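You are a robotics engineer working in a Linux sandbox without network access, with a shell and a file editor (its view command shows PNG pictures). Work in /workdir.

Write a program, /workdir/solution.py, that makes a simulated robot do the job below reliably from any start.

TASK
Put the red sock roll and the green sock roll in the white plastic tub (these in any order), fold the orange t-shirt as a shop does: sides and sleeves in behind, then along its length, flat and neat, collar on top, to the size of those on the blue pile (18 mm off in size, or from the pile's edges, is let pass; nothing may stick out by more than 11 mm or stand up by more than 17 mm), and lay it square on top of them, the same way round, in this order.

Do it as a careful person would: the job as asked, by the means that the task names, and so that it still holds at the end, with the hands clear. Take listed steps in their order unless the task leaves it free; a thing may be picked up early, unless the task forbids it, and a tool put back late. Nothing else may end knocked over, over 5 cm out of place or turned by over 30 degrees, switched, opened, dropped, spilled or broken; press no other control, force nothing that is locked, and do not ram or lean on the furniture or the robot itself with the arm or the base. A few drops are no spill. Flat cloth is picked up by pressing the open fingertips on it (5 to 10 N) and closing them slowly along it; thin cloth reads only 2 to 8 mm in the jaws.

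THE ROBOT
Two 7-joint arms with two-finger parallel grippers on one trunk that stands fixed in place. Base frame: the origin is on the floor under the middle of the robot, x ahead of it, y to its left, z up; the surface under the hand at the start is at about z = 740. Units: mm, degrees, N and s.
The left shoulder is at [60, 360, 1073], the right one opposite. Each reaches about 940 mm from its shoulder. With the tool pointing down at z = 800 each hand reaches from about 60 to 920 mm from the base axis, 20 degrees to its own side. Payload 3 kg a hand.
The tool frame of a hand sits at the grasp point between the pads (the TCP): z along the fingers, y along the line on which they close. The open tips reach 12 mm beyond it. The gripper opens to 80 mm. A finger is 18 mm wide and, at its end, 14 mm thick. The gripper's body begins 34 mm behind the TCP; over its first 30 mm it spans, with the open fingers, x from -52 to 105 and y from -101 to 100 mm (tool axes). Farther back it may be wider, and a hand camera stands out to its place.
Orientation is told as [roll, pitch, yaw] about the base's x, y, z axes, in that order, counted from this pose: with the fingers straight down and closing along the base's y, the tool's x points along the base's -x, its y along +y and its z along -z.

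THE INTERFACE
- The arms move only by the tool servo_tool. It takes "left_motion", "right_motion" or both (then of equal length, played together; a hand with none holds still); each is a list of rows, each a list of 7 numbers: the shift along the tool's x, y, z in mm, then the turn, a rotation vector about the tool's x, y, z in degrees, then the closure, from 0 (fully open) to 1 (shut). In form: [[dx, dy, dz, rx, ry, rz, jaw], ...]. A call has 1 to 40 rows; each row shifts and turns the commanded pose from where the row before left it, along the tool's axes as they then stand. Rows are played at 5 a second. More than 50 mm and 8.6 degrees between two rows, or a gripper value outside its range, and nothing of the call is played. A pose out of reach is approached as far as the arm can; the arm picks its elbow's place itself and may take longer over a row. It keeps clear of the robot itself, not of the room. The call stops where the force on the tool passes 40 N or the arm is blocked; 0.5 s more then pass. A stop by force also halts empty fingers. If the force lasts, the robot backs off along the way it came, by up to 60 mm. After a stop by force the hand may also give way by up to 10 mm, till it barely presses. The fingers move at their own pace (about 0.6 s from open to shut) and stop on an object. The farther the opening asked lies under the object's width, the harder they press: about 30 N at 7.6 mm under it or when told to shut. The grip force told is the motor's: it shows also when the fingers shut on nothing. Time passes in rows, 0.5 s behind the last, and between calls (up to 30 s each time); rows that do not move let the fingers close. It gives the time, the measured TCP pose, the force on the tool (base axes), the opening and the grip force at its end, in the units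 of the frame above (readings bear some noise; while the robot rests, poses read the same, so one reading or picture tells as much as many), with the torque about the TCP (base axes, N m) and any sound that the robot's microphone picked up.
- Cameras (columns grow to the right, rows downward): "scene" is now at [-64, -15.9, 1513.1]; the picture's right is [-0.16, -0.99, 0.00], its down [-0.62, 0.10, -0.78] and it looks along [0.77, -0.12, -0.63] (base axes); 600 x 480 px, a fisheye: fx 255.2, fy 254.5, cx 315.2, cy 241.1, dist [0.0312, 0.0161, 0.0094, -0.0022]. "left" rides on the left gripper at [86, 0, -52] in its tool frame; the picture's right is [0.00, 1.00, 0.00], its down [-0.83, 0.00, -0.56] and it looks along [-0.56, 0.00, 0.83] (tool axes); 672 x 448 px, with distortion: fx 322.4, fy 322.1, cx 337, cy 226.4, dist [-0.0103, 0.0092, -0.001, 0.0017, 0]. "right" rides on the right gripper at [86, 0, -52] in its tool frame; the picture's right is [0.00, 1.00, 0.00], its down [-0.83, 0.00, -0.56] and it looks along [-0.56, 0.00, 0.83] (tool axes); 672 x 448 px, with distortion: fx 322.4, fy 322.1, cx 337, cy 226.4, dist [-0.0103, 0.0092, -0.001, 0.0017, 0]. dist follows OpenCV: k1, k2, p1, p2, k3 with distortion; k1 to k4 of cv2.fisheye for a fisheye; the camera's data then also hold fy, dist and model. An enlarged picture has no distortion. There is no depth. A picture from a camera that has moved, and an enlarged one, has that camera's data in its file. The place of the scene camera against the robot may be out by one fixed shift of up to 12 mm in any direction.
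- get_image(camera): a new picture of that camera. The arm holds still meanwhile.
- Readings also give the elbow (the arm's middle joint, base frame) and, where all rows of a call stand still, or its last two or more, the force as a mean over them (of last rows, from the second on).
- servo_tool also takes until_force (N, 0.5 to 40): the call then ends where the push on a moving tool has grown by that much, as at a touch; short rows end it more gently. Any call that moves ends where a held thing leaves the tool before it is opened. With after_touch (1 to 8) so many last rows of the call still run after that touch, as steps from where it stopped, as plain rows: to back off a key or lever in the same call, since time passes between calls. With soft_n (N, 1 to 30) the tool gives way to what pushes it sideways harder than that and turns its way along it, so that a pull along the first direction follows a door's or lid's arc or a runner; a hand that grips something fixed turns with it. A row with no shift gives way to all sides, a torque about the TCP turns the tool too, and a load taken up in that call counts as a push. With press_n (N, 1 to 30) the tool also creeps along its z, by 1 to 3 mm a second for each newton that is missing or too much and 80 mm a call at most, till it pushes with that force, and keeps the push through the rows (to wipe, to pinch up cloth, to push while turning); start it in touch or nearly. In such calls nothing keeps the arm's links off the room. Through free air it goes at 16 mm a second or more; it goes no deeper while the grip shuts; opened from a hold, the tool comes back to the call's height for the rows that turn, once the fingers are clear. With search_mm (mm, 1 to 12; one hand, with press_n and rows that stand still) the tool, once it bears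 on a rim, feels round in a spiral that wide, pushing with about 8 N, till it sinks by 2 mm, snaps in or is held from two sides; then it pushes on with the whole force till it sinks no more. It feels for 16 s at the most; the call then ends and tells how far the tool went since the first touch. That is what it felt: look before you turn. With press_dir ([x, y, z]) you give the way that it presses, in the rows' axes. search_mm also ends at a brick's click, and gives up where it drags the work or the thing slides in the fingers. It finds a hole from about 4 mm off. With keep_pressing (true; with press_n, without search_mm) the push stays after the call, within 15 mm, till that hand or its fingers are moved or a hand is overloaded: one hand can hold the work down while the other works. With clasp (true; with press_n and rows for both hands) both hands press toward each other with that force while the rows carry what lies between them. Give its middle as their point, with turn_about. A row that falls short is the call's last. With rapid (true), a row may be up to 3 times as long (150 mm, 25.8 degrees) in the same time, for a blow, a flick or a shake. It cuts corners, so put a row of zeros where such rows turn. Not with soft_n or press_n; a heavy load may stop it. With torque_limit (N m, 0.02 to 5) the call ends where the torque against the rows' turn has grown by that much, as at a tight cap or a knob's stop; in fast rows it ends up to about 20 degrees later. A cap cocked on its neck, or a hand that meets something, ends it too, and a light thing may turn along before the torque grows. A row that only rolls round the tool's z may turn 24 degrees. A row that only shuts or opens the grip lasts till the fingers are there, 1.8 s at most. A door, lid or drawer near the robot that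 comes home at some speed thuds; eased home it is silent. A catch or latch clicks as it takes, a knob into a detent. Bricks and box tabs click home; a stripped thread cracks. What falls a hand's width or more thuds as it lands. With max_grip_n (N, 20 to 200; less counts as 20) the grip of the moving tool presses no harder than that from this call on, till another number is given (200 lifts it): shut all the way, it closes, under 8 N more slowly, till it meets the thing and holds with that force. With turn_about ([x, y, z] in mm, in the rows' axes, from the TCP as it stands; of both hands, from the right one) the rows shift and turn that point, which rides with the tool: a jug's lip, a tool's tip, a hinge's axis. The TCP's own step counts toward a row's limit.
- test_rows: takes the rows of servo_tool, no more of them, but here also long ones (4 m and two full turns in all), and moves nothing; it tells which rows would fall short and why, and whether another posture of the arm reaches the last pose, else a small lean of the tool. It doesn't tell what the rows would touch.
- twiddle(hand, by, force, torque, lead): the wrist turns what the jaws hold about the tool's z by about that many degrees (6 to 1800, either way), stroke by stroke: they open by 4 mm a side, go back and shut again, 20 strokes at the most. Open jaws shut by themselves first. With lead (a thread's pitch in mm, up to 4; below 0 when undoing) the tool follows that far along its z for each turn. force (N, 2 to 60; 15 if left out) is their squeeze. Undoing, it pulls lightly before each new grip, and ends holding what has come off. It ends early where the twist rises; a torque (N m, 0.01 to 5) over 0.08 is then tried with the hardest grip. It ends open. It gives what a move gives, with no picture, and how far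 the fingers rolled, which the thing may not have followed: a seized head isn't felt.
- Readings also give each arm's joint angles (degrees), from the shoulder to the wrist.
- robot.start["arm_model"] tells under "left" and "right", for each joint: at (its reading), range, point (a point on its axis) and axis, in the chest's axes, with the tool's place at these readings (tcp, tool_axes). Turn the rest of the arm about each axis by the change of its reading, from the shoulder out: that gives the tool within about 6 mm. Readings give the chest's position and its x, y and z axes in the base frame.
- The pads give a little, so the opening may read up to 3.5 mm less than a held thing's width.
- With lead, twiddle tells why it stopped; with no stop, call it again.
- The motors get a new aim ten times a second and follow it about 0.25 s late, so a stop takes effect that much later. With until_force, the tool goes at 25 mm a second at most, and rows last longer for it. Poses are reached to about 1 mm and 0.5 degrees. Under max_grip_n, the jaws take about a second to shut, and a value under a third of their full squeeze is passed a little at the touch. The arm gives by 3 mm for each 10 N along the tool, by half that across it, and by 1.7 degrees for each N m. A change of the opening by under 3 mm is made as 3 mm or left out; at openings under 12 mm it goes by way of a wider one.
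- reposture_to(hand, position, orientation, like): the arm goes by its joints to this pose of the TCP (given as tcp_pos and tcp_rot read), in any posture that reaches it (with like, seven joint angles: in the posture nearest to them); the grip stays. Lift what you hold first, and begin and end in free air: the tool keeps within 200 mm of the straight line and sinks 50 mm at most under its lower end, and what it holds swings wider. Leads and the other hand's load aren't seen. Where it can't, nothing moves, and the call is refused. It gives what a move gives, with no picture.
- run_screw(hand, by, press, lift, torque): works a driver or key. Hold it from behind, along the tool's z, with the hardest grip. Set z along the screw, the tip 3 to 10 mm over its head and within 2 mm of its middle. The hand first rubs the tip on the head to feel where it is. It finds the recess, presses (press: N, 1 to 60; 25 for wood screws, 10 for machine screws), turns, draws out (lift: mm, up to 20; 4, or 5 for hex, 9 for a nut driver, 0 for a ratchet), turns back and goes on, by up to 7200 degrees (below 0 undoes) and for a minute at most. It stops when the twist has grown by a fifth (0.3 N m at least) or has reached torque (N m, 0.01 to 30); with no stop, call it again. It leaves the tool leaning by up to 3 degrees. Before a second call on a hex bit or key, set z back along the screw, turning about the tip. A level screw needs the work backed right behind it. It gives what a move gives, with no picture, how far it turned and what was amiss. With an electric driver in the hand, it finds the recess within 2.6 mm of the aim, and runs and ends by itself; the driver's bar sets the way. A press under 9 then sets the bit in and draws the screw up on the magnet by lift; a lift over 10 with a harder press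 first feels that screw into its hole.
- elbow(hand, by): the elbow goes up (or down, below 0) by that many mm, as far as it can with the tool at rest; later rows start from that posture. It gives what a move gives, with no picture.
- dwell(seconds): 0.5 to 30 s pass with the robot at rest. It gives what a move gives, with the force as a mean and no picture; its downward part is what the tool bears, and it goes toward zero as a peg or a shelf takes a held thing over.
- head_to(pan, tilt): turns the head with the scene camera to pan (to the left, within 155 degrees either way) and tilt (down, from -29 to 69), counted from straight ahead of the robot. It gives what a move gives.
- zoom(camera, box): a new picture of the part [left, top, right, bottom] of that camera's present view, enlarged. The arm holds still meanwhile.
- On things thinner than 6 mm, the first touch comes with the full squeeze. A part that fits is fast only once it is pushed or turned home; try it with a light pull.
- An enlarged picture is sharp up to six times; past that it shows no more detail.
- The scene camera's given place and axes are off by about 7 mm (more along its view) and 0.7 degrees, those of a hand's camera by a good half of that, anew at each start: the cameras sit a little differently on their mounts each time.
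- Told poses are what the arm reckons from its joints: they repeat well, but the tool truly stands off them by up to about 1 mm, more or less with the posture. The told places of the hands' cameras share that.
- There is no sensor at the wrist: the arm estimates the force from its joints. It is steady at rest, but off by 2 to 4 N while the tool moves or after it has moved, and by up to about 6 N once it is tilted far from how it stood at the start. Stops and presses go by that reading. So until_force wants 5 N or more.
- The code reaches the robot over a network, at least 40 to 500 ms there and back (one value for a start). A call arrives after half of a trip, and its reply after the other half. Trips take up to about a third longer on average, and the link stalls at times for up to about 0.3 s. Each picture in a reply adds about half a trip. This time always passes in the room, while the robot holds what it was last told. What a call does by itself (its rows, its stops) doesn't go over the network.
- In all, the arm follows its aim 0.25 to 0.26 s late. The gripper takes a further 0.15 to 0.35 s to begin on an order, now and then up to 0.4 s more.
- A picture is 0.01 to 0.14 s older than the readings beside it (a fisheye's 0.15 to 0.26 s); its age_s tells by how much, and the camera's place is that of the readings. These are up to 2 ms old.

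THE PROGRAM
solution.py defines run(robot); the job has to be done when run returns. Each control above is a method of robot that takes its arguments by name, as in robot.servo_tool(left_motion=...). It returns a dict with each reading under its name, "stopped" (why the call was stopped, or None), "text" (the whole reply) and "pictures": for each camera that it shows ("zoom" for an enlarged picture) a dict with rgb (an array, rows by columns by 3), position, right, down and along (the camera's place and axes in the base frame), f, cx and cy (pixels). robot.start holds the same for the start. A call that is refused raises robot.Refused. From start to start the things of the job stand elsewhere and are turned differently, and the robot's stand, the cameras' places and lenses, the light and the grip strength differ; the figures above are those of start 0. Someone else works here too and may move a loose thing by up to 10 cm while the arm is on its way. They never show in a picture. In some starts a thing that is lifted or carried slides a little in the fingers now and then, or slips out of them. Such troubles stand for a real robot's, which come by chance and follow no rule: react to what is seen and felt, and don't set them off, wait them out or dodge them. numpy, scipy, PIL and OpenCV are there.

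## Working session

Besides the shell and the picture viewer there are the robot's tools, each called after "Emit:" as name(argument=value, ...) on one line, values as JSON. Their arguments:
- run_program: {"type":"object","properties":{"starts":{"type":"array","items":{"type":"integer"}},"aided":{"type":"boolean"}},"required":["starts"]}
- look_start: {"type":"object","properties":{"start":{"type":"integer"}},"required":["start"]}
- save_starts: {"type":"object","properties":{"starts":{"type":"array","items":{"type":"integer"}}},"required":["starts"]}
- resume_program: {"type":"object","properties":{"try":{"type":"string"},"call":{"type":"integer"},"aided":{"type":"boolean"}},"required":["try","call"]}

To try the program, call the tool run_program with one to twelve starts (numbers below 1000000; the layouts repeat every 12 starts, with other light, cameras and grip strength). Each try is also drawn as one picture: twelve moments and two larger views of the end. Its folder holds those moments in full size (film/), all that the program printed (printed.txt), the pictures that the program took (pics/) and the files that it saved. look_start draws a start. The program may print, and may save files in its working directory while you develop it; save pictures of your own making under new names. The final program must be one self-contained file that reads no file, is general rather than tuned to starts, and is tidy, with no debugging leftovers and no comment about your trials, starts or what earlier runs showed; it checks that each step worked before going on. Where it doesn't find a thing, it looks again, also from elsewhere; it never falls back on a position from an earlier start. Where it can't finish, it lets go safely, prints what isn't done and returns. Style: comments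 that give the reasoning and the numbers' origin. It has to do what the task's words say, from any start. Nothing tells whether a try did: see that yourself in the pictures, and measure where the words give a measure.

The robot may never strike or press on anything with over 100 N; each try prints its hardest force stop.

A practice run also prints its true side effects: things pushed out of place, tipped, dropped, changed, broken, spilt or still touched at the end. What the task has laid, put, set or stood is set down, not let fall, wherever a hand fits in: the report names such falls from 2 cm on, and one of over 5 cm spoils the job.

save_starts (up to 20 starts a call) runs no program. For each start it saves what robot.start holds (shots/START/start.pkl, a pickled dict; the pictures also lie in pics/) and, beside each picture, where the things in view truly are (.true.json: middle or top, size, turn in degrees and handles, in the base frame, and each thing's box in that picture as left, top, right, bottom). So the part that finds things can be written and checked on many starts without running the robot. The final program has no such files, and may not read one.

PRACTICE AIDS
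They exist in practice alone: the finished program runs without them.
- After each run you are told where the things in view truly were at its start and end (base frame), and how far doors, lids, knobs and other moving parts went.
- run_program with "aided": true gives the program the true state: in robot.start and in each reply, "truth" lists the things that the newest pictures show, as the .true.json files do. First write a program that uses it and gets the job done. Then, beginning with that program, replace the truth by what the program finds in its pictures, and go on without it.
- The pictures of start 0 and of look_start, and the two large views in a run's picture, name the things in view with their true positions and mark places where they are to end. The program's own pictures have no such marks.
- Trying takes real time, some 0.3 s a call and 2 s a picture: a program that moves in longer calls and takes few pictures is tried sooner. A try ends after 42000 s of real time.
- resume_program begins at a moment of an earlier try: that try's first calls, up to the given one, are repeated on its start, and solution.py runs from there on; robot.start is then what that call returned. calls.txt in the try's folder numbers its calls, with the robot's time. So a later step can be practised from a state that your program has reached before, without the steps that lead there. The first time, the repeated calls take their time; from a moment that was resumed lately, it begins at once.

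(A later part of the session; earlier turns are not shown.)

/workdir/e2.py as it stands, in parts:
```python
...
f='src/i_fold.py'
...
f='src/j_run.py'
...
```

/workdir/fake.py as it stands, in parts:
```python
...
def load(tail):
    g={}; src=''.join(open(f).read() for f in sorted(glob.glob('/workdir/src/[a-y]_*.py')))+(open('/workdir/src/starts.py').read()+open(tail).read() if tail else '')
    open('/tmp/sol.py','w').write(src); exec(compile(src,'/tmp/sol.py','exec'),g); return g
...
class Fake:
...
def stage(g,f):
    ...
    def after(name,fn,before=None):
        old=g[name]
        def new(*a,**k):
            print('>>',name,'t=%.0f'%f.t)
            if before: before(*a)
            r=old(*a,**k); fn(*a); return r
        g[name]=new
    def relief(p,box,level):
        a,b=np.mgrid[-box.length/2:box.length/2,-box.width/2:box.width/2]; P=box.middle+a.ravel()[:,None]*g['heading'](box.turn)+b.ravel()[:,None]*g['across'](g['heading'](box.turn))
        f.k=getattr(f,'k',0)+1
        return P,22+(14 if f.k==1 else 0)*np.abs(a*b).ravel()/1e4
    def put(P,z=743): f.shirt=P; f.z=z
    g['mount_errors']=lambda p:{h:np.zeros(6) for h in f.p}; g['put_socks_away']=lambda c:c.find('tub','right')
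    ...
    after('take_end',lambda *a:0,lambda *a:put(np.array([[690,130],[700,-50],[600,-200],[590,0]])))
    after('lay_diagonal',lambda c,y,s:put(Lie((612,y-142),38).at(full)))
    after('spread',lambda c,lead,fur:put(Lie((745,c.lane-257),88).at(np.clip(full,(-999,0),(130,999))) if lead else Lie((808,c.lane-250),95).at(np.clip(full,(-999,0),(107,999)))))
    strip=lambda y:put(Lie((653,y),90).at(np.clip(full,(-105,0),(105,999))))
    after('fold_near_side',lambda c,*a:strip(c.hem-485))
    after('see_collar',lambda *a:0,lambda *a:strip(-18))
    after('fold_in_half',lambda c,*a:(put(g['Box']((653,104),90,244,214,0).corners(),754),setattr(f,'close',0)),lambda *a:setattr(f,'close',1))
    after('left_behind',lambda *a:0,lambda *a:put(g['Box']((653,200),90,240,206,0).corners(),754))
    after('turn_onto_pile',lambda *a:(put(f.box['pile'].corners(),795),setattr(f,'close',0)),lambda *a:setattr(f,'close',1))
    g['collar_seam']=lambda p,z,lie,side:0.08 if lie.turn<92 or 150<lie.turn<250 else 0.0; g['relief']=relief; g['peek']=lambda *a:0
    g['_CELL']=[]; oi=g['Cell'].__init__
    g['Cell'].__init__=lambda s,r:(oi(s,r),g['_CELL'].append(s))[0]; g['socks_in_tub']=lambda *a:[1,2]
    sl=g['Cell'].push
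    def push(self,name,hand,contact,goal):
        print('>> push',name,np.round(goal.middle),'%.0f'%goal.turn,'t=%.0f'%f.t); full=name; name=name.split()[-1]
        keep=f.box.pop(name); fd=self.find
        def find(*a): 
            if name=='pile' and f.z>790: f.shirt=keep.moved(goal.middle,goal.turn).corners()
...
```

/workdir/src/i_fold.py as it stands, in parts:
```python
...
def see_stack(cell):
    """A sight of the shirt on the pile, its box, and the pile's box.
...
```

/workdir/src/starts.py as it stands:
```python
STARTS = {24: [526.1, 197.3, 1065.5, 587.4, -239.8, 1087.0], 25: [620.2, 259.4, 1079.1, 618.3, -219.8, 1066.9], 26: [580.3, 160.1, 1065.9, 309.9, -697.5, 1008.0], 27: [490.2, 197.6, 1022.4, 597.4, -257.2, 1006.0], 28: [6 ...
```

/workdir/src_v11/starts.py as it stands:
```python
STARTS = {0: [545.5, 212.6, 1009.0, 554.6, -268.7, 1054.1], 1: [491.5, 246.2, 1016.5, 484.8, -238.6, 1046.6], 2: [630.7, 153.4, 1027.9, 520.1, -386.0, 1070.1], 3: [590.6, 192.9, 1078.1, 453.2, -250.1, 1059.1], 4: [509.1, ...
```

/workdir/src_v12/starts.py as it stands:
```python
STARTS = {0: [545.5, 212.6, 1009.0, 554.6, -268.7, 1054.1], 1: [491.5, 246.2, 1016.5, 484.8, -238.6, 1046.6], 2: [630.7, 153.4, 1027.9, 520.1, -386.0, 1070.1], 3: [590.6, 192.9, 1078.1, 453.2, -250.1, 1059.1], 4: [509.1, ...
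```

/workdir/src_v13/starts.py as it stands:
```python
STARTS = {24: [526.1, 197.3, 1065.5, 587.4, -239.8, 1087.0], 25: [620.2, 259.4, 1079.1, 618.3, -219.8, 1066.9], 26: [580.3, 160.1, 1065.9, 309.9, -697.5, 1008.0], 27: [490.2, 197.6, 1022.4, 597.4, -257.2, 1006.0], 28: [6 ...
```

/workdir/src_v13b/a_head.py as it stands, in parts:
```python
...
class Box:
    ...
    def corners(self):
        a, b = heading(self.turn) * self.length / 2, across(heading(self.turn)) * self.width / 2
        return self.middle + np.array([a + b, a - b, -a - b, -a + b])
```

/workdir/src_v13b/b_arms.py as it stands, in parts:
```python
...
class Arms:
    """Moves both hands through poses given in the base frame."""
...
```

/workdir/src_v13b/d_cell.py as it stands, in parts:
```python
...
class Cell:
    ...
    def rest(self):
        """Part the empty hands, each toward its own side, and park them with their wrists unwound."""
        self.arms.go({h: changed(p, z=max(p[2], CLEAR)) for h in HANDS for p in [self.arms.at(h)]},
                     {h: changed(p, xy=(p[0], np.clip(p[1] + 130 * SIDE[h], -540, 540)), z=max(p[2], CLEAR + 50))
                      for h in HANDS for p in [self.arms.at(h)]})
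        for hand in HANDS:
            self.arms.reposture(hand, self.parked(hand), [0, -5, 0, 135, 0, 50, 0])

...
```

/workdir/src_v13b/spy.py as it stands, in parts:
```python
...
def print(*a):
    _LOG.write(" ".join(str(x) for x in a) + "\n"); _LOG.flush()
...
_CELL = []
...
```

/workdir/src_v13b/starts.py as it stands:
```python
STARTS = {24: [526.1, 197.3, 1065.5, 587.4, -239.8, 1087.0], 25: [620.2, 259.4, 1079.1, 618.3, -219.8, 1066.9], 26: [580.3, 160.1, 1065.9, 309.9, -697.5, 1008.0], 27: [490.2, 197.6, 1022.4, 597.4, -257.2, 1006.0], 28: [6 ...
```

```bash
cd /workdir && cat src/h_open.py; cat src/f_outline.py; ls shots
```

```text
# ---------------------------------------------------------------- opening the shirt out
# The lowest point of a hanging cloth is a corner, and a cloth that is trailed onto the table lies
# with that corner bare at its end. From a cuff it is the opposite corner of the hem. Held by
# those two, the other sleeve hangs free, and its shoulder is on the same side as the hem corner.
# Held by that shoulder and that corner, the whole shirt hangs open.

DIAGONAL = 520.0                              # cuff to hem corner is 577 mm, less the grips and some slack
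FOLD = 114.0                                  # a fold pinched here comes to lie 102 mm aside
SHOULDER_GRIP, HEM_GRIP = (FOLD, 44.0), (FOLD, LENGTH - 14)       # a whole finger inside the edge
SIDE_SPAN = HEM_GRIP[1] - SHOULDER_GRIP[1]
CUFF_HANG = CUFF[0][0] + FOLD - RIDGE         # how low the far cuff hangs from a fold's line
HEM_AT = (290.0, 318.0)                       # in this range of y both hands can pinch the hem nearly upright
FARTHEST = 878.0                              # reach along the table from the shoulder, leaning 33 degrees
PILE_WAITS = -425.0                           # here the pile is clear of the open shirt and of the hands
FITS = 3.0                                    # a flat part fits the pattern to 1 or 2 mm, any other to 4 or more
FRONT_SEAM = 0.04                             # the front's collar seam reads 0.07 to 0.09, plain cloth 0.015


def empty_basket(cell):
    """Lift the heap out and trail it onto the table between the pile and the basket."""
    arms = cell.arms
    for height in (53.0, 35.0, 20.0, 20.0, None):
        picture = cell.view("left", cell.boxes["basket"].middle[1], -6.0)
        basket = cell.find("basket", "left", picture)
        cloth = points_of(opened(plan(picture, TABLE + 40, coloured(picture, "orange")) > 0.5, 5))
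        cloth = cloth[basket.gap(cloth) < -12]
        if len(cloth) * GRID ** 2 < 400:
            return
        if height is None:
            raise Trouble("the shirt is still in the basket")
        middle = cloth[np.argmin(np.linalg.norm(cloth - cloth.mean(0), axis=1))]
        along, aside = basket.local(middle)
        middle = basket.middle + np.clip(along, -120, 120) * heading(basket.turn) + np.clip(aside, -65, 65) * across(heading(basket.turn))
        grip = pose(middle, TABLE + height, basket.turn, PINCH)
        begin = max(cell.boxes["pile"].corners()[:, 1].max() + 50, -300.0)
        last = pose((660.0, basket.corners()[:, 1].min() - 70), TABLE + 60, 0.0, SHUT)
        try:
            arms.must({"left": changed(grip, z=CLEAR), "right": cell.parked("right")}, {"left": grip, "speed": 25},
                      {"left": changed(grip, opening=SHUT)})
            if arms.holds("left"):
                # The heap hangs 250 mm low. It goes down more gently than 45 degrees, so its end trails.
                carry(cell, {"left": pose(middle, TABLE + 350, 0.0, SHUT)}, {"left": changed(last, xy=(660.0, begin), z=TABLE + 300)},
                      {"left": changed(last, xy=(660.0, begin + 15), z=TABLE + 265)}, {"left": last, "speed": 40}, *release({"left": last}))
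        except Trouble as trouble:
            print("emptying the basket:", trouble)
            let_go(cell)


def make_room(cell):
    """Push the basket and the pile out of the way, and choose where along the table the shirt is to lie."""
    basket = cell.boxes["basket"]
    cell.move_basket(basket.moved((905 + basket.length / 2, max(basket.middle[1], 240.0)), 0.0), 25.0)
    pile = cell.find("pile", "right")
    home = cell.home.setdefault("pile", pile)
    if pile.middle[1] > PILE_WAITS + 25 or abs(pile.turn - home.turn) > 25:
        cell.move_pile("pile", home.moved((home.middle[0] - 10, min(home.middle[1], PILE_WAITS)), home.turn), 25.0)
    # While the shirt is spread, its shoulder has to pass the tub.
    passing = cell.boxes["tub"].corners()[:, 1].max() + 50 + LENGTH - SHOULDER_GRIP[1]
    hem = min(max(HEM_AT[0], passing), cell.left_edge - 20)
    cell.lane, cell.hem = hem - (LENGTH - HEM_GRIP[1]) - SIDE_SPAN / 2, min(hem, HEM_AT[1])


def holding(hand, x, y, height):
    """A leg for one hand that holds the shirt."""
    return {hand: pose((x, y), TABLE + height, -55.0 * SIDE[hand], SHUT)}


def hang(cell, hand, y):
    """The legs that hang the shirt from one hand. From a corner it hangs 550 mm low, and has to pass over the pile."""
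    here = cell.arms.at(hand)
    return [{hand: changed(here, z=max(here[2], TABLE + 150)), OTHER[hand]: cell.parked(OTHER[hand])}, holding(hand, 700, y, 610)]


def let_go(cell):
    """Set down what the hands hold, and open them."""
    arms = cell.arms
    held = {h: arms.at(h) for h in HANDS if arms.holds(h)}
    if len(held) == 2 and all(p[2] < TABLE + 230 and p[0] > cell.front for p in held.values()):
        level = max([TABLE] + [box.top for box in cell.obstacles() for p in held.values() if box.gap(p) < 110])
        arms.go({**{h: changed(p, z=min(p[2], level + 25)) for h, p in held.items()}, "speed": 20}, until_force=10)
        arms.go({h: changed(arms.at(h), opening=OPEN) for h in held})
    hand = keep_one(cell)
    if hand:
        # The shirt is trailed to the right, so that the end that was held lies bare on that side.
        last = holding(hand, 660, max(-110.0, cell.boxes["pile"].corners()[:, 1].max() + 120), 60)
        carry(cell, *hang(cell, hand, 100.0), holding(hand, 700, 190, 440), last, *release(last))
        cell.rest()


def take_end(cell, hand):
    """Trail the shirt from the hand toward that hand's side, and take its end with the other."""
    other, side = OTHER[hand], SIDE[hand]

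    def spot(x, y, height):
        return holding(hand, x, 20.0 + y * side, height)

    def end():
        return look(cell, other, 20.0 - 80 * side, TABLE + 4).tip(heading(-100 * side))

    carry(cell, *hang(cell, hand, 20.0 - 80 * side), {**spot(720, -110, 590), "rows": 2}, spot(690, 60, 480), spot(650, 220, 390), spot(600, 330, 280))
    tip, inward = end()
    if tip[1] * side > 150:                   # folded, or held near its middle, it does not reach the table from there
        carry(cell, {other: cell.parked(other)}, spot(690, 30, 280), spot(620, 310, 70))
        tip, inward = end()
    pinch_tip(cell, other, tip, inward)


def pair(x, y, span, height, lead=(0.0, 0.0), yaw=85.0):
    """Both shut hands side by side about y. The left one is ahead by lead, in x and in height."""
    return {"left": pose((x + lead[0], y + span / 2), TABLE + height + lead[1], -yaw, SHUT),
            "right": pose((x, y - span / 2), TABLE + height, yaw, SHUT)}


def draw_apart(cell, place, span):
    """Lift the shirt to place(span). Returns that span, or a smaller one if the cloth comes taut before."""
    arms = cell.arms

    def apart():
        return np.linalg.norm(arms.at("left")[:2] - arms.at("right")[:2])

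    carry(cell, {h: changed(arms.at(h), z=max(arms.at(h)[2], TABLE + 80)) for h in HANDS}, place(min(apart(), span - 10)))
    return span if carry(cell, {**place(span), "speed": 5}, until_force=10) else apart() - 12


def lay_diagonal(cell, y, span):
    """Trail the part below the taut diagonal onto the table, away from its edge, and let the right hand go."""
    # That part hangs 340 mm low. Its end is drawn over the table's front edge, which smooths it.
    end = {"left": pose((860.0, y + span / 2 - 30), TABLE + 75, -85.0, SHUT), "right": pose((830.0, y - span / 2 + 40), TABLE + 60, 85.0, SHUT)}
    carry(cell, pair(cell.front - 40, y, span, 400), pair(cell.front - 40, y, span, 270), pair(660, y, span, 170),
          pair(825, y + 10, span - 20, 95), end, *release({"right": end["right"]}))


def find_shirt(cell):
    """A sight of the whole shirt, wherever it lies on the table."""
    for hand, y in (("right", -120.0), ("left", 150.0), ("right", -400.0), ("left", 400.0)):
        try:
            sight = look(cell, hand, y, TABLE + 6)
        except Trouble:
            continue
        # Even in a heap the shirt covers 20000 mm2. What lies to the right of the pile is past the table's end.
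        middle, area = sight.points[:, 1].mean(), (sight.points[:, 0] > cell.front).sum() * GRID ** 2
        if area > 8000 and middle > cell.boxes["pile"].middle[1] - 120:
            return sight if abs(middle - y) < 120 else look(cell, "left" if middle > 0 else "right", middle, TABLE + 6)
    raise Lost("the shirt is not on the table")


def take_by_side(cell):
    """End with the right hand on a shoulder and the left on the hem corner below it."""
    arms = cell.arms
    y = max(60.0, cell.boxes["pile"].corners()[:, 1].max() + 255)
    for attempt in range(8):
        try:
            if not any(arms.holds(h) for h in HANDS):
                pinch_tip(cell, "right", *find_shirt(cell).tip(heading(-90 - 25 * (attempt % 3))))
            hand = "right" if arms.holds("right") else "left"
            take_end(cell, hand)
            span = draw_apart(cell, lambda span: pair(720, 40, span, 420), DIAGONAL)
            note("diagonal", span)
            if span < LENGTH - 15:            # the first grip was not on an end of the shirt, but the second is
                carry(cell, {hand: changed(arms.at(hand), opening=OPEN)}, {hand: cell.parked(hand)})
                continue
            lay_diagonal(cell, y, span)
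            sight = look(cell, "right", y - 90)
            lie, corner = sight.fit(SLEEVE_PART, -1, 38.0, 45.0), sight.tip(heading(180))
            note("sleeve", lie, corner[0])
            if lie.misfit < FITS:
                return pinch(cell, right=pinch_pose(cell, "right", lie.at((-FOLD, SHOULDER_GRIP[1])), lie.turn, slack=30.0))
            if corner[0][1] > y:
                # The right hand had a shoulder, not a cuff. What hung lowest is the hem corner below that shoulder.
                pinch_tip(cell, "right", *sight.tip(heading(-50)))
                arms.must(*release({"left": arms.at("left")}))
                return pinch_tip(cell, "left", *corner)
            let_go(cell)                      # the right hand had the hem: it now takes the other end
        except Trouble as trouble:
            print("opening the shirt:", trouble)
            if attempt % 2:
                let_go(cell)
            else:
                keep_one(cell)
    raise Trouble("the shirt could not be opened out")


def spread(cell, lead, further):
    """Draw the shirt over the table's front edge, away from the robot, which smooths its near side.

    What lay beyond the grips comes to lie on top. The left hand is ahead by lead along the cloth if it
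    holds the hem's corner, not the fold's line. The right one ends that much further on than the left.
    """
    def at(x, height, slope):
        poses = pair(cell.front + x, cell.lane, span, height, lead * heading(slope))
        farthest = shoulder("right")[0] + np.sqrt(FARTHEST ** 2 - (poses["right"][1] - shoulder("right")[1]) ** 2)
        poses["right"][0] = min(poses["right"][0] + further * max(x, 0) / 300, farthest)
        return poses

    span = draw_apart(cell, lambda span: pair(620, cell.lane, span, CUFF_HANG + 40, (0.0, lead)), SIDE_SPAN)
    note("span", span)
    if lead:
        # A corner that lay folded on top still leans on the cloth. It drops off when that overhangs.
        carry(cell, at(70, 300, 90), at(280, 210, 55), {**at(280, 212, 55), "rows": 2}, at(90, CUFF_HANG + 70, 90))
    end = at(300 if lead else 310, 35, 35)
    carry(cell, at(-60, CUFF_HANG + 20, 90), at(-60, 200, 90), at(70, 120, 55), {**at(260, 70, 40), "speed": 40},
          {**end, "speed": 25}, *release(end))


def open_out(cell):
    """Lay the shirt face down with its collar to the right and its far side folded in.

    Returns the sight of it, and the lies of its near sleeve and of its near hem corner.
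    """
    cell.arms.raise_elbows()
    take_by_side(cell)
    spread(cell, 60.0, 0.0)
    for turned in range(4):
        sight = look(cell, "left", cell.lane - 20)
        top, hem = sight.fit(TOP_PART, -1, 90.0, 30.0), sight.fit(HEM_PART, -1, 90.0, 30.0)
        right, left = top.at((-FOLD, SHOULDER_GRIP[1])), hem.at((-FOLD, HEM_GRIP[1]))
        span, misfit = np.linalg.norm(left - right), max(top.misfit, hem.misfit)
        face_down = collar_seam(sight.picture, sight.z, top, -1) < FRONT_SEAM
        note("spread", top, hem, span, collar_seam(sight.picture, sight.z, top, -1))
        # If the shirt is smooth, its two ends agree on how it lies, to 3 degrees and 17 mm.
        smooth = abs(top.turn - hem.turn) < 5.5 and np.linalg.norm(top.origin - hem.origin) < 30
        if turned and smooth and face_down and misfit < FITS:
            return sight, top, hem
        if turned == 3 or misfit > FITS + 1.5 or not SIDE_SPAN - 80 < span < SIDE_SPAN + 25:
            break
        # Taken by the near fold's line and spread again, the shirt turns over with that side folded in.
        ridge = bearing(left - right)
        pinch(cell, right=pinch_pose(cell, "right", right, ridge), left=pinch_pose(cell, "left", left, ridge - 180))
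        spread(cell, 0.0, 52.0)               # far enough for the near cuff to come onto the table
    raise Trouble("the shirt does not lie open")


# ---------------------------------------------------------------- the shirt's outline
# Points of the flat shirt are given as (aside, down): mm from its middle line and from the line
# through the collar's tips. The figures are measured on pictures of the shirt lying flat.

NECK = [(0, 18), (30, 13), (57, 0), (69, 11)]
SHOULDER = [(152, 44), (215, 80)]
CUFF = [(273, 127), (222, 212)]
HALF_WIDTH, LENGTH = 180.0, 485.0


def mirrored(points):
    return [(-aside, down) for aside, down in reversed(points)]


# Stretches of the outline, all running round the shirt the same way, for the side with aside > 0.
TOP_PART = mirrored(NECK[1:]) + NECK + SHOULDER
SLEEVE_PART = NECK + SHOULDER + CUFF
HEM_PART = [(HALF_WIDTH, LENGTH - 140), (HALF_WIDTH, LENGTH), (HALF_WIDTH - 170, LENGTH)]


class Lie:
    """How a flat part of the shirt lies: where its pattern's origin is, and the bearing of "down"."""

    def __init__(self, origin, turn, misfit=0.0):
        self.origin, self.turn, self.misfit = np.asarray(origin, float), turn, misfit

    def at(self, points):
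        points = np.asarray(points, float)
        return self.origin + points[..., 1:] * heading(self.turn) - points[..., :1] * across(heading(self.turn))

    def pattern(self, points):
        d = np.asarray(points, float) - self.origin
        return np.stack([-d @ across(heading(self.turn)), d @ heading(self.turn)], -1)


class Sight:
    """The shirt as one picture shows it on the level plane at height z."""

    def __init__(self, picture, z, front):
        self.picture, self.z, self.front = picture, z, front
        found = patches(opened(plan(picture, z, coloured(picture, "orange")) > 0.5, 3), 2500.0)
        if not found:
            raise Trouble("the shirt is not in view")
        self.mask = found[0]
        self.points = points_of(self.mask)
        # Where the cloth hangs over the table's edge or leaves the picture, its outline tells nothing.
        shown = plan(picture, z, unhidden(picture).astype(np.float32)) > 0.9
        self.known = (cv2.erode(shown.astype(np.uint8), np.ones((5, 5))) > 0) & (PLAN_X[:, None] > front)
        depth = [cv2.distanceTransform(m.astype(np.uint8), cv2.DIST_L2, 5) for m in (~self.mask, self.mask)]
        self.outside = GRID * (depth[0] - depth[1] + self.mask - 0.5)
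        contours = cv2.findContours(self.mask.astype(np.uint8), cv2.RETR_EXTERNAL, cv2.CHAIN_APPROX_NONE)[0]
        columns, rows = max(contours, key=len)[:, 0].T
        self.rim = to_base(rows, columns)[self.known[rows, columns]]
        if len(self.rim) < 30:
            raise Trouble("the shirt is not on the table there")

    def _errors(self, points, wanted, order):
        """By how much points are farther out of the cloth than wanted. Unseen ones count as 6 mm."""
        columns, rows = np.moveaxis(to_plan(points), -1, 0)
        error = map_coordinates(self.outside, [rows, columns], order=order, mode="nearest") - wanted
        return np.where(map_coordinates(self.known, [rows, columns], order=0), error, 6.0)

    def fit(self, part, side, turn, leeway):
        """The lie at which a stretch of the pattern, on that side (1 or -1), best follows the outline.

        Probes 4 mm inside and outside of the stretch are tried all along the outline and at all
        turns within the leeway, and the best tries are refined. The misfit is their mean error in mm.
        """
        corners = np.array(part, float)
        run = np.r_[0.0, np.cumsum(np.linalg.norm(np.diff(corners, axis=0), axis=1))]
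        line = np.stack([np.interp(np.arange(0.0, run[-1], 8.0), run, c) for c in corners.T], 1)
        step = np.gradient(line, axis=0)
        outward = np.c_[step[:, 1], -step[:, 0]] / np.linalg.norm(step, axis=1)[:, None]
        probes = np.vstack([line + 4 * outward, line - 4 * outward]) * (side, 1)
        wanted = np.repeat([4.0, -4.0], len(line))
        anchor = line[len(line) // 4] * (side, 1)
        tries = []
        for angle in np.arange(turn - leeway, turn + leeway + 1, 5.0):
            shape = Lie((0, 0), angle).at(probes - anchor)
            cost = np.minimum(np.abs(self._errors(self.rim[::3, None] + shape, wanted, 0)), 12).mean(1)
            tries.append((cost.min(), *self.rim[::3][cost.argmin()], angle))
        lies = []
        for _, *guess in sorted(tries)[:3]:
            best = least_squares(lambda g: self._errors(Lie(g[:2], g[2]).at(probes - anchor), wanted, 1), guess,
                                 loss="cauchy", f_scale=2.0, x_scale=(1, 1, 0.4), max_nfev=20)
            lies.append(Lie(Lie(best.x[:2], best.x[2]).at(-anchor), best.x[2], np.minimum(np.abs(best.fun), 12).mean()))
        return min(lies, key=lambda lie: lie.misfit)

    def tip(self, direction):
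        """The shirt's farthest point that way over the table, and the direction from it into the cloth."""
        reach = self.points @ direction - 1000 * (self.points[:, 0] < self.front + 8)
        close = np.linalg.norm(self.points - self.points[np.argmax(reach)], axis=1) < 30
        tip = self.points[close & (reach > reach.max() - 3)].mean(0)
        return tip, unit(self.points[np.linalg.norm(self.points - tip, axis=1) < 45].mean(0) - tip)

    def edge(self, lie, side, begin, end):
        """How far aside, at those two distances down, the straight line along one long edge runs."""
        aside, down = lie.pattern(self.points).T
        steps = np.arange(begin, end, 10.0)
        bands = [(d + 5, (side * aside[(down >= d) & (down < d + 10)]).max()) for d in steps if ((down >= d) & (down < d + 10)).any()]
        if len(bands) < 5:
            raise Trouble("the shirt is not where its outline said")
        at, reach = np.array(bands).T
        line = least_squares(lambda k: np.interp(at, (begin, end), k) - reach, [np.median(reach)] * 2, loss="cauchy", f_scale=2.0)
        return side * line.x

    def ends(self, lie, aside):
        """How far down the cloth begins and ends on the line that far aside."""
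        across_line, down = lie.pattern(self.points).T
        down = down[np.abs(across_line - aside) < 4]
        if len(down) < 100:
            raise Trouble("the shirt is not where its outline said")
        return np.percentile(down, [0.2, 99.8]) + (-GRID / 2, GRID / 2)

    def sides(self, box):
        """How far the cloth reaches from the box's middle along each of its four sides, in bands of 10 mm.

        The corners, which are round, are left out.
        """
        along, aside = box.local(self.points)
        profiles = []
        for out, by, size in ((along, aside, box.width), (aside, along, box.length), (-along, aside, box.width), (-aside, along, box.length)):
            bands = np.linspace(25 - size / 2, size / 2 - 25, 18)
            profiles.append([out[np.abs(by - band) < 6].max(initial=0.0) + GRID / 2 for band in bands])
        return np.array(profiles)


def collar_seam(picture, z, lie, side):
    """How much darker than the cloth beside it the seam is that only a front's collar has.

    That seam follows an ellipse 67 mm wide and 70 mm deep. It is sought within 8 mm of there,
    on one side (1 or -1) only, since a folded sleeve may lie on the other.
    """
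    light = np.log(cv2.GaussianBlur(picture["rgb"][..., 1].astype(np.float32), (0, 0), 0.5) + 3)
    angles = side * np.radians(np.arange(1.0, 63.0))
    shifts = np.mgrid[-8:9:1.0, -3:14:1.0].reshape(2, -1).T[:, None]

    def along(grown):
        flat = lie.at(shifts + np.c_[(67 + grown) * np.sin(angles), (70 + grown) * np.cos(angles)])
        columns, rows = project(picture, np.dstack([flat, np.full(flat.shape[:2], z)]))
        return map_coordinates(light, [rows, columns], order=1, mode="nearest")

    return np.clip((along(-4.0) + along(9.0)) / 2 - along(0.0), -0.1, 0.1).mean(1).max()


def collar_at(picture, z, box):
    """The collar's seam at the end of a folded shirt that its box points to."""
    end = Lie(box.middle, box.turn)
    return max(collar_seam(picture, z, Lie(end.at((aside, box.length / 2 - 5)), box.turn + 180), side)
               for aside in (-12, 0, 12) for side in (-1, 1))
0
1
10
11
12
13
14
15
16
17
18
19
2
24
25
26
27
28
29
3
30
31
32
33
34
35
4
5
6
7
8
9
```

```bash
cd /workdir && python3 - <<'E'
import pickle, numpy as np
S={}
for n in range(12,36):
    try: s=pickle.load(open(f'shots/{n}/start.pkl','rb'))
    except Exception as e: print(n,e); continue
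    S[n]=[float(v) for v in list(s['left_tcp_pos'])+list(s['right_tcp_pos'])]
open('src/starts.py','w').write('STARTS = %r\n'%S)
print(sorted(S))
E
cat > src/x23.py <<'E'

import time as _t
def note(what, *a):
    print(what, *[("[%s %.1f m%.1f]" % (x.origin, x.turn, x.misfit)) if isinstance(x, Lie) else "[%s %.1f %.0fx%.0f]" % (x.middle, x.turn, x.length, x.width) if isinstance(x, Box) else str(np.round(np.array(x, float), 3 if np.size(x) == 1 else 0).tolist()) for x in a])

def which(robot):
    for n, p in STARTS.items():
        if np.linalg.norm(np.array(p) - np.r_[robot.start["left_tcp_pos"], robot.start["right_tcp_pos"]]) < 2: return n

class Cutoff(BaseException): pass
CUTOFF, _T0 = 10500, _t.time()
_real_run, _go = run, Arms.go
def _go2(self, *a, **k):
    if _t.time() - _T0 > CUTOFF: raise Cutoff()
    return _go(self, *a, **k)
Arms.go = _go2
_let_go = let_go
def let_go(cell):
    print("let_go")
    return _let_go(cell)
_turn = turn_onto_pile
def turn_onto_pile(cell, collar):
    global PEEK
    PEEK = True
    try: return _turn(cell, collar)
    finally: PEEK = False
_off = take_off_pile
def take_off_pile(cell):
    # a failed check is logged, and the remaining steps are tried instead of a redo
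    if _t.time() - _T0 > 5200:
        print("NO REDO"); raise Cutoff()
    return _off(cell)
_check = check_stack
def check_stack(cell, leeway):
    try: _check(cell, leeway)
    except Trouble as t: print("CHECK FAILED", t)

VARIANTS = {}
def run(robot):
    global LAY_ON, LAY_LEFT, HEM_SHORT, END_FROM, END_PINCH
    n = which(robot) or 0
    k = n % 12
    LAY_ON, LAY_LEFT = {0: (-20, 3), 1: (-20, 3), 2: (-20, 3), 3: (-20, 3), 4: (-4, 20), 5: (-4, 20), 6: (-4, -15), 7: (-4, -15)}.get(k, (-4, 3))
    HEM_SHORT, END_FROM, END_PINCH = (35.0, 21.0, 54.0) if k % 2 == 0 else (38.0, 22.0, 52.0)
    print("variant", n, LAY_ON, LAY_LEFT, HEM_SHORT)
    try:
        _real_run(robot)
        print("DONE")
        cell = _CELL[-1]
        see_stack(cell); cell.rest()
    except Cutoff:
        print("CUTOFF")
    except (Trouble, Lost) as t:
        print("FAILED", t)
E
python3 - <<'E'
import re
s=open('/workdir/fake.py').read()
a=s.index("    def relief(p,box,level):"); b=s.index("    def put(P,z=743)")
s=s[:a]+'''    def relief(p,box):
        a,b=np.mgrid[-box.length/2:box.length/2:3,-box.width/2:box.width/2:3]; P=box.middle+a.ravel()[:,None]*g['heading'](box.turn)+b.ravel()[:,None]*g['across'](g['heading'](box.turn))
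        f.k=getattr(f,'k',0)+1
        return P,22+(14 if f.k==1 else 0)*np.abs(a*b).ravel()/1e4
'''+s[b:]
s=s.replace("g['relief']=relief","g['skyline']=relief")
s=s.replace("after('turn_onto_pile',lambda *a:(put(f.box['pile'].corners(),795),","OFFS=[(0,0),(0,-16),(0,15),(-17,0)]\n    os_=g['see_stack']\n    def see(c):\n        if f.z==795 and OFFS: f.shirt=f.box['pile'].corners()+OFFS.pop()\n        return os_(c)\n    g['see_stack']=see\n    after('turn_onto_pile',lambda *a:(put(f.box['pile'].corners(),795),")
open('/workdir/fake.py','w').write(s)
E
timeout 550 python3 fake.py src/x23.py 2 6 2>&1 | grep -v "^    " | cut -c1-170 | tail -120
```

```text
20 [Errno 2] No such file or directory: 'shots/20/start.pkl'
21 [Errno 2] No such file or directory: 'shots/21/start.pkl'
22 [Errno 2] No such file or directory: 'shots/22/start.pkl'
23 [Errno 2] No such file or directory: 'shots/23/start.pkl'
[12, 13, 14, 15, 16, 17, 18, 19, 24, 25, 26, 27, 28, 29, 30, 31, 32, 33, 34, 35]
skyline 32.0 22.0 22.0 [124.0, -114.0]
stacked [[ 684.4 -214.6] 3.0 235x212] [[ 684.5 -214.7] 3.0 237x214] 0.0
neat [[ 684.4 -214.6] 3.0 235x212] 233.276 210.755 1.175 0.917
square [-3.0, -1.0, -3.0, -1.0] -0.021 0.08
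>> push full pile [ 684. -526.] -7 t=366
  !! IK right [ 510. -482.  857.] [  0. -54. -14.] err 7 13 [  -2.    9.  -13.  149.  164.   31. -176.]
  !! IK right [ 518. -462.  857.] [  0. -53. -21.] err 14 28 [  19.   10.  -29.  148.  164.   30. -180.]
  !! IK right [ 526. -441.  857.] [ -0. -54. -28.] err 21 43 [  41.   14.  -45.  148.  164.   30. -181.]
  !! IK right [ 534. -420.  857.] [  0. -55. -35.] err 12 30 [  79.   50.  -69.  139.  164.   14. -127.]
skyline 35.0 22.0 22.0 [124.0, -114.0]
  !! IK right [ 614. -462.  941.] [-12. -24. -18.] err 14 4 [  -4.   27.    5.  103.  143.  -33. -131.]
  !! IK right [ 634. -472.  962.] [-12. -17. -16.] err 65 16 [  -7.   33.    5.   87.  157.  -33. -152.]
  !! IK right [ 654. -483.  982.] [-11.  -9. -13.] err 138 35 [ -14.   41.   14.   67.  157.  -33. -162.]
  !! IK right [ 674. -494. 1003.] [ -9.  -1. -10.] err 238 61 [ -18.   50.   29.   40.  149.  -33. -170.]
  !! IK right [ 695. -504. 1023.] [-7.  6. -7.] err 324 87 [ -30.   59.   85.   35.  105.  -33. -169.]
  !! IK right [ 715. -515. 1043.] [-4. 13. -4.] err 236 94 [ -32.   71.   96.   24.  117.  -33. -197.]
  !! IK right [ 735. -526. 1062.] [-0. 18. -0.] err 201 96 [ -18.   69.   66.    6.  135.  -33. -188.]
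stacked [[ 684.5 -526.1] -7.0 235x212] [[ 685.8 -525.8] -7.0 237x214] 0.0
neat [[ 684.5 -526.1] -7.0 235x212] 234.069 210.885 0.82 0.577
square [-4.0, -2.0, -2.0, -1.0] 0.0 0.08
  !! IK right [ 734. -540. 1062.] [-1. 17. -0.] err 179 88 [ -50.   62.   82.   52.   95.  -33. -154.]
>> push basket [708. 198.] 2 t=402
DONE
stacked [[ 684.5 -526.1] -7.0 235x212] [[ 685.8 -525.8] -7.0 237x214] 0.0
t=454
===== 6
variant 0 -20 3 35.0
>> push basket [1062.  466.] 0 t=52
>> push pile [ 691. -425.] 1 t=74
>> take_end t=105
diagonal 520.0
>> lay_diagonal t=129
sleeve [[610.7 -81.6] 37.8 m0.5] [545.0, 196.0]
>> spread t=144
span 427.0
spread [[745.4 -69.9] 88.0 m0.5] [[743.9 -68.1] 87.9 m0.4] 428.932 0.08
>> spread t=170
span 427.0
spread [[807.9 -63.1] 94.9 m0.4] [[807. -61.] 95.0 m0.4] 428.994 0.0
>> fold_near_side t=185
far fold [108.0, 60.0] [108.0, 463.0] [[910.9   5.9] 95.1 m0.0] 140.476 61.137 [550.0, 44.0]
>> fold_in_half t=200
strip [[653.5  76.5] 90.0 481x211] [-105.0, -105.0] [102.0, 102.0] [207.0, 207.0] [241.0, 241.0, 241.0, 241.0, 241.0, 241.0, 241.0, 241.0, 241.0]
>> see_collar t=220
collar [[653.5 -18. ] 90.0 m0.0]
>> see_collar t=222
collar [[653.5 -18. ] 90.0 m0.0]
neat [[653.5 104.2] 90.0 249x218] 249.0 216.0 1.5 1.5
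>> push pile [ 686. -216.] 3 t=243
pile [[ 686.  -215.6] 3.1 238x214] [[ 685.5 -215.5] 3.0 237x215] 0.08 0.0
>> turn_onto_pile t=270
packet [[653.5 104.2] 90.0 249x218] [-108.0, -108.0] [107.0, 108.0] [215.0, 216.0] [[-123.0, 123.0], [-124.0, 123.0], [-124.0, 123.0], [-123.0, 124.0], [-124.0, 123.0]] [
>> left_behind t=288
behind 0.0
>> left_behind t=288
behind 0.0
laying 123.0 -122.25 190.25 29.75 29.75
stacked [[ 668.4 -215.6] 3.0 234x212] [[ 686.  -215.6] 3.1 238x214] 1051.0
nudge 17.593 0.0 -17.593 0.975
stacked [[ 685.9 -200.1] 3.0 235x211] [[ 686.  -215.6] 3.1 238x214] 1042.0
nudge 15.46 -1.0 0.805 15.46
stacked [[ 685.8 -231.9] 3.0 235x211] [[ 686.  -215.6] 3.1 238x214] 1162.0
nudge 16.23 1.0 -1.093 -16.23
stacked [[ 685.9 -215.4] 3.0 235x212] [[ 686.  -215.6] 3.1 238x214] 0.0
neat [[ 685.9 -215.4] 3.0 235x212] 233.031 210.806 1.395 1.188
square [-3.0, -1.0, -3.0, -1.0] -0.133 0.08
  !! IK right [ 539. -308.  857.] [  4. -48.  26.] err 12 3 [-66.  46.  61. 158.  -0. -33. -54.]
  !! IK right [ 528. -311.  854.] [  0. -55.  31.] err 38 10 [-69.  54.  58. 160. -10. -33. -59.]
  !! IK right [ 528. -311.  862.] [  0. -55.  31.] err 36 9 [-70.  52.  59. 160. -10. -33. -58.]
  !! IK right [ 521. -290.  860.] [  0. -54.  24.] err 80 21 [-58.  46.  55. 163.  -3. -33. -48.]
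  !! IK right [ 514. -268.  858.] [  0. -53.  17.] err 116 30 [-38.  36.  44. 165.   3. -33. -30.]
  !! IK right [ 508. -247.  856.] [ -0. -54.  10.] err 132 34 [ -4.  27.  22. 166.  11. -33.  -9.]
  !! IK right [ 501. -226.  854.] [  0. -55.   3.] err 123 32 [ 37.  28.  -7. 164.  22. -33.  10.]
  !! IK right [ 501. -226.  862.] [  0. -55.   3.] err 109 28 [ 54.  30. -25. 164.  18. -33.  19.]
  !! IK right [ 506. -204.  860.] [  0. -54.  -4.] err 53 14 [ 80.  39. -44. 159.  22. -33.  35.]
  !! IK right [ 510. -182.  858.] [  0. -53. -11.] err 4 1 [ 91.  44. -47. 154.  34. -33.  37.]
skyline 32.0 42.349 42.349 [-127.0, -114.0]
pat [-124.0, -110.0]
pat [-125.0, 107.0]
pat [120.0, -111.0]
  !! IK right [ 561. -309.  857.] [  4. -48.  26.] err 4 1 [-59.  42.  53. 154.  -9. -33. -42.]
  !! IK right [ 528. -311.  854.] [ -0. -55.  31.] err 41 10 [-67.  51.  54. 160. -14. -33. -53.]
  !! IK right [ 528. -311.  862.] [ -0. -55.  31.] err 37 9 [-69.  50.  57. 160. -12. -33. -55.]
  !! IK right [ 521. -290.  860.] [  0. -54.  24.] err 80 21 [-57.  45.  54. 163.  -4. -33. -47.]
  !! IK right [ 514. -268.  858.] [ -0. -53.  17.] err 116 30 [-37.  35.  44. 165.   2. -33. -29.]
  !! IK right [ 508. -247.  856.] [ -0. -54.  10.] err 132 34 [ -3.  27.  22. 166.  11. -33.  -9.]
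  !! IK right [ 501. -226.  854.] [  0. -55.   3.] err 123 32 [ 37.  28.  -7. 164.  22. -33.  10.]
  !! IK right [ 501. -226.  862.] [  0. -55.   3.] err 109 28 [ 54.  30. -25. 164.  18. -33.  19.]
  !! IK right [ 506. -204.  860.] [  0. -54.  -4.] err 53 14 [ 80.  39. -44. 159.  22. -33.  35.]
  !! IK right [ 510. -182.  858.] [  0. -53. -11.] err 4 1 [ 91.  44. -47. 154.  34. -33.  37.]
skyline 32.0 22.0 22.0 [124.0, -114.0]
stacked [[ 685.9 -215.4] 3.0 235x212] [[ 686.  -215.6] 3.1 238x214] 0.0
neat [[ 685.9 -215.4] 3.0 235x212] 233.031 210.806 1.395 1.188
square [-3.0, -1.0, -3.0, -1.0] -0.133 0.08
  !! IK right [ 514. -268.  857.] [  0. -53.  17.] err 3 6 [  15.    8.   -4.  149.  164.   31. -174.]
  !! IK right [ 508. -247.  857.] [ -0. -54.  10.] err 13 22 [  32.    8.  -16.  150.  164.   32. -180.]
  !! IK right [ 501. -226.  857.] [  0. -55.   3.] err 30 38 [  42.    8.  -21.  152.  164.   35. -186.]
  !! IK right [ 506. -204.  857.] [  0. -54.  -4.] err 39 53 [  53.   10.  -29.  150.  164.   34. -190.]
  !! IK right [ 510. -182.  857.] [  0. -53. -11.] err 48 67 [  69.   14.  -40.  149.  164.   33. -192.]
  !! IK right [ 514. -160.  857.] [ -0. -54. -18.] err 11 59 [ 106.   48.  -67.  135.  164.   11. -149.]
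skyline 35.0 22.0 22.0 [124.0, -114.0]
  !! IK right [ 561. -153.  899.] [ -6. -40. -18.] err 3 1 [ 59.  33. -19. 113. 124. -33. -68.]
  !! IK right [ 583. -161.  920.] [ -8. -32. -15.] err 22 6 [ 46.  32. -11. 103. 139. -33. -95.]
  !! IK right [ 604. -169.  941.] [ -8. -25. -13.] err 52 13 [  36.   34.   -7.   90.  153.  -33. -118.]
  !! IK right [ 626. -176.  962.] [ -8. -17. -11.] err 103 26 [  23.   38.    4.   76.  157.  -33. -130.]
  !! IK right [ 648. -184.  982.] [-8. -9. -9.] err 173 44 [  14.   45.   17.   57.  156.  -33. -139.]
  !! IK right [ 670. -192. 1003.] [-7. -2. -7.] err 266 69 [   6.   53.   43.   35.  140.  -33. -145.]
  !! IK right [ 691. -200. 1023.] [-5.  6. -5.] err 333 90 [  -7.   61.   94.   35.  103.  -33. -143.]
  !! IK right [ 713. -208. 1043.] [-3. 13. -3.] err 202 90 [  -7.   77.  100.   16.  119.  -33. -177.]
  !! IK right [ 735. -216. 1062.] [ 0. 19.  0.] err 169 91 [ -25.   75.   92.   39.  129.  -33. -176.]
stacked [[ 685.9 -215.4] 3.0 235x212] [[ 686.  -215.6] 3.1 238x214] 0.0
neat [[ 685.9 -215.4] 3.0 235x212] 233.031 210.806 1.395 1.188
square [-3.0, -1.0, -3.0, -1.0] -0.133 0.08
  !! IK right [ 735. -259. 1062.] [ 0. 19.  0.] err 141 80 [ -37.   55.   74.   75.   92.  -33. -109.]
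  !! IK right [ 735. -302. 1062.] [ 0. 19.  0.] err 175 91 [  -7.   83.  108.    6.  109.  -33. -198.]
  !! IK right [ 735. -346. 1062.] [ 0. 19.  0.] err 216 91 [ -26.   57.   72.   43.  105.  -33. -143.]
>> push basket [713. 466.] -3 t=408
DONE
stacked [[ 685.9 -215.4] 3.0 235x212] [[ 686.  -215.6] 3.1 238x214] 0.0
t=460
```

```bash
cd /workdir && for d in runs/028_start*; do echo == $d; grep -n "side" -B2 $d/log.txt | grep -v get_i | cut -c1-230; done | head -120
```

```text
== runs/028_start34
58-  #56 servo t=101.5(+4.4) w=274 10r  R[ 507 -260  855][  0 -55 -25] w80.0 F[ 0 -2 -1] e[  -5  -41 1094] 
60:side [[ 675.2 -337.5] 0.0 231x208]
61-  #58 servo t=103.7(+2.2) w=279 4r  R[ 490 -338  856][  0 -55  -1] w80.0 F[ 1 -2 -3] e[ -10  -42 1050] 
63:side [[ 675.2 -337.5] 0.0 231x208]
64-  #60 servo t=105.3(+1.6) w=283 5r  R[ 508 -414  854][  0 -55  26] w80.0 F[ 1 -2 -3] e[ 177  -55 1081] 
66:side [[ 675.2 -337.5] 0.0 231x208]
== runs/028_start36
58-  #56 servo t=123.5(+6.1) w=339 10r  R[ 512 -358  855][  0 -55 -10] w79.9 F[-1  1  0] e[  41  -34 1088] 
60:side [[ 693.9 -391.5] 15.3 233x210]
61-  #58 servo t=125.9(+2.4) w=344 4r  R[ 515 -440  855][  0 -55  15] w79.9 F[ 0  1 -1] e[ 184  -61 1116] 
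63:side [[ 693.9 -391.5] 15.3 233x210]
64-  #60 servo t=128.5(+2.6) w=350 5r  R[ 552 -512  855][  0 -55  40] w79.9 F[0 1 0] e[ 326 -175 1116] 
66:side [[ 693.9 -391.5] 15.3 233x210]
== runs/028_start37
58-  #56 servo t=97.7(+4.6) w=266 10r  R[ 506 -318  855][  0 -55 -18] w80.0 F[ 1  2 -3] e[  -2  -40 1061] 
60:side [[ 682.4 -373.6] 7.4 231x208]
61-  #58 servo t=99.3(+1.6) w=271 5r  R[ 499 -397  855][  0 -55   8] w80.0 F[ 0  2 -1] e[  96  -37 1105] 
63:side [[ 682.4 -373.6] 7.4 231x208]
64-  #60 servo t=101.0(+1.7) w=275 5r  R[ 526 -473  854][  0 -55  32] w80.0 F[0 3 0] e[ 276 -119 1117] 
66:side [[ 682.4 -373.6] 7.4 231x208]
== runs/028_start38
69-  #66 servo t=141.1(+5.9) w=374 10r  R[ 524 -432  854][  0 -55 -31] w79.7 F[-2  0 -1] e[ 108  -37 1078] 
71:side [[ 680.6 -527.6] -6.2 231x207]
72-  #68 servo t=143.3(+2.2) w=379 5r  R[ 497 -507  855][  0 -55  -6] w79.7 F[-4  0  2] e[ 181  -57 1078] 
74:side [[ 680.6 -527.6] -6.2 231x207]
75-  #70 servo t=145.6(+2.3) w=385 5r  R[ 505 -587  855][  0 -55  18] w79.7 F[-4  1 -1] e[ 331 -184 1116] 
77:side [[ 680.6 -527.6] -6.2 231x207]
== runs/028_start39
58-  #56 servo t=99.5(+4.7) w=278 10r  R[ 522 -348  856][  0 -55 -25] w79.6 F[ 0 -4 -1] e[  46  -34 1081] 
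60:side [[ 689.5 -426.7] 0.0 229x207]
61-  #58 servo t=101.3(+1.8) w=284 5r  R[ 504 -427  855][  0 -55   0] w79.6 F[ 0 -2 -1] e[ 119  -41 1113] 
63:side [[ 689.5 -426.7] 0.0 229x207]
64-  #60 servo t=103.0(+1.7) w=289 5r  R[ 522 -504  854][  0 -55  24] w79.6 F[ 1 -2 -1] e[ 285 -130 1129] 
66:side [[ 689.5 -426.7] 0.0 229x207]
== runs/028_start40
68-  #65 servo t=118.3(+4.6) w=329 10r  R[ 514 -392  856][  0 -55 -30] w80.0 F[ 3  2 -2] e[  70  -34 1082] 
70:side [[ 675.1 -482.9] -4.5 230x207]
71-  #67 servo t=120.0(+1.7) w=333 5r  R[ 491 -468  855][  0 -55  -4] w80.0 F[ 4  3 -2] e[ 148  -48 1112] 
73:side [[ 675.1 -482.9] -4.5 230x207]
74-  #69 servo t=121.6(+1.6) w=338 4r  R[ 501 -548  854][  0 -55  20] w80.0 F[ 4  3 -2] e[ 308 -154 1127] 
76:side [[ 675.1 -482.9] -4.5 230x207]
== runs/028_start41
58-  #56 servo t=102.4(+4.6) w=287 10r  R[ 508 -350  854][  0 -55 -20] w80.1 F[-1  1  0] e[  41  -35 1100] 
60:side [[ 681.7 -414.8] 4.1 230x207]
61-  #58 servo t=104.0(+1.6) w=292 4r  R[ 498 -428  855][  0 -55   4] w80.1 F[-2  0  0] e[ 121  -40 1102] 
63:side [[ 681.7 -414.8] 4.1 230x207]
64-  #60 servo t=105.9(+1.9) w=297 5r  R[ 521 -506  855][  1 -55  28] w80.1 F[-1  0 -1] e[ 295 -139 1124] 
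66:side [[ 681.7 -414.8] 4.1 230x207]
== runs/028_start42
68-  #65 servo t=149.6(+4.9) w=394 10r  R[ 528 -145  855][  1 -55 -25] w79.6 F[2 1 1] e[  25  -57 1189] 
70:side [[ 696.2 -219.7] 1.6 232x213]
71-  #67 servo t=153.9(+4.3) w=403 5r  R[ 512 -225  856][  0 -55   2] w79.6 F[ 3  1 -1] e[ -61  -62 1017] 
73:side [[ 696.2 -219.7] 1.6 232x213]
74-  #69 servo t=156.5(+2.6) w=408 4r  R[ 530 -302  855][  0 -55  26] w79.6 F[ 3  0 -1] e[  63  -34 1065] 
76:side [[ 696.2 -219.7] 1.6 232x213]
== runs/028_start43
58-  #56 servo t=104.8(+5.3) w=272 10r  R[ 518 -342  855][  0 -55 -16] w79.8 F[-2 -1 -1] e[  49  -36 1111] 
60:side [[ 695.1 -395.3] 8.5 232x207]
61-  #58 servo t=106.9(+2.1) w=277 5r  R[ 512 -423  856][  0 -55   9] w79.8 F[-4  0 -2] e[ 137  -44 1100] 
63:side [[ 695.1 -395.3] 8.5 232x207]
64-  #60 servo t=108.8(+1.9) w=282 5r  R[ 540 -498  855][  0 -55  33] w79.8 F[-4 -1  0] e[ 301 -144 1115] 
66:side [[ 695.1 -395.3] 8.5 232x207]
== runs/028_start44
58-  #56 servo t=103.5(+5.1) w=276 10r  R[ 525 -249  855][  0 -55 -23] w79.7 F[-2 -3  4] e[  22  -38 1116] 
60:side [[ 695.7 -319.5] 2.3 232x210]
61-  #58 servo t=105.3(+1.8) w=281 4r  R[ 512 -326  856][  0 -55   3] w79.7 F[-2 -1  2] e[  10  -38 1055] 
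63:side [[ 695.7 -319.5] 2.3 232x210]
64-  #60 servo t=107.3(+2.0) w=285 5r  R[ 531 -404  854][  0 -55  27] w79.7 F[-1  0  1] e[ 188  -61 1101] 
66:side [[ 695.7 -319.5] 2.3 232x210]
== runs/028_start45
58-  #56 servo t=98.0(+4.5) w=278 10r  R[ 524 -364  855][  0 -55 -22] w79.8 F[ 2  2 -2] e[  58  -34 1084] 
60:side [[ 694.6 -431.8] 3.1 230x207]
61-  #58 servo t=99.8(+1.8) w=284 5r  R[ 510 -442  855][  1 -55   3] w79.8 F[ 1  1 -2] e[ 141  -44 1091] 
63:side [[ 694.6 -431.8] 3.1 230x207]
64-  #60 servo t=101.3(+1.5) w=290 4r  R[ 532 -518  855][  0 -55  28] w79.8 F[ 0  1 -2] e[ 304 -150 1128] 
66:side [[ 694.6 -431.8] 3.1 230x207]
== runs/028_start47
58-  #56 servo t=106.6(+5.0) w=284 10r  R[ 507 -438  854][  0 -55 -24] w80.1 F[1 1 4] e[ 109  -39 1104] 
60:side [[ 675.7 -511.7] 1.6 231x207]
61-  #58 servo t=108.5(+1.9) w=288 5r  R[ 491 -516  855][  0 -55   2] w80.1 F[0 2 3] e[ 222  -79 1114] 
63:side [[ 675.7 -511.7] 1.6 231x207]
64-  #60 servo t=110.5(+2.0) w=295 5r  R[ 510 -595  855][  0 -55  27] w80.1 F[2 2 1] e[ 349 -214 1116] 
66:side [[ 675.7 -511.7] 1.6 231x207]
```

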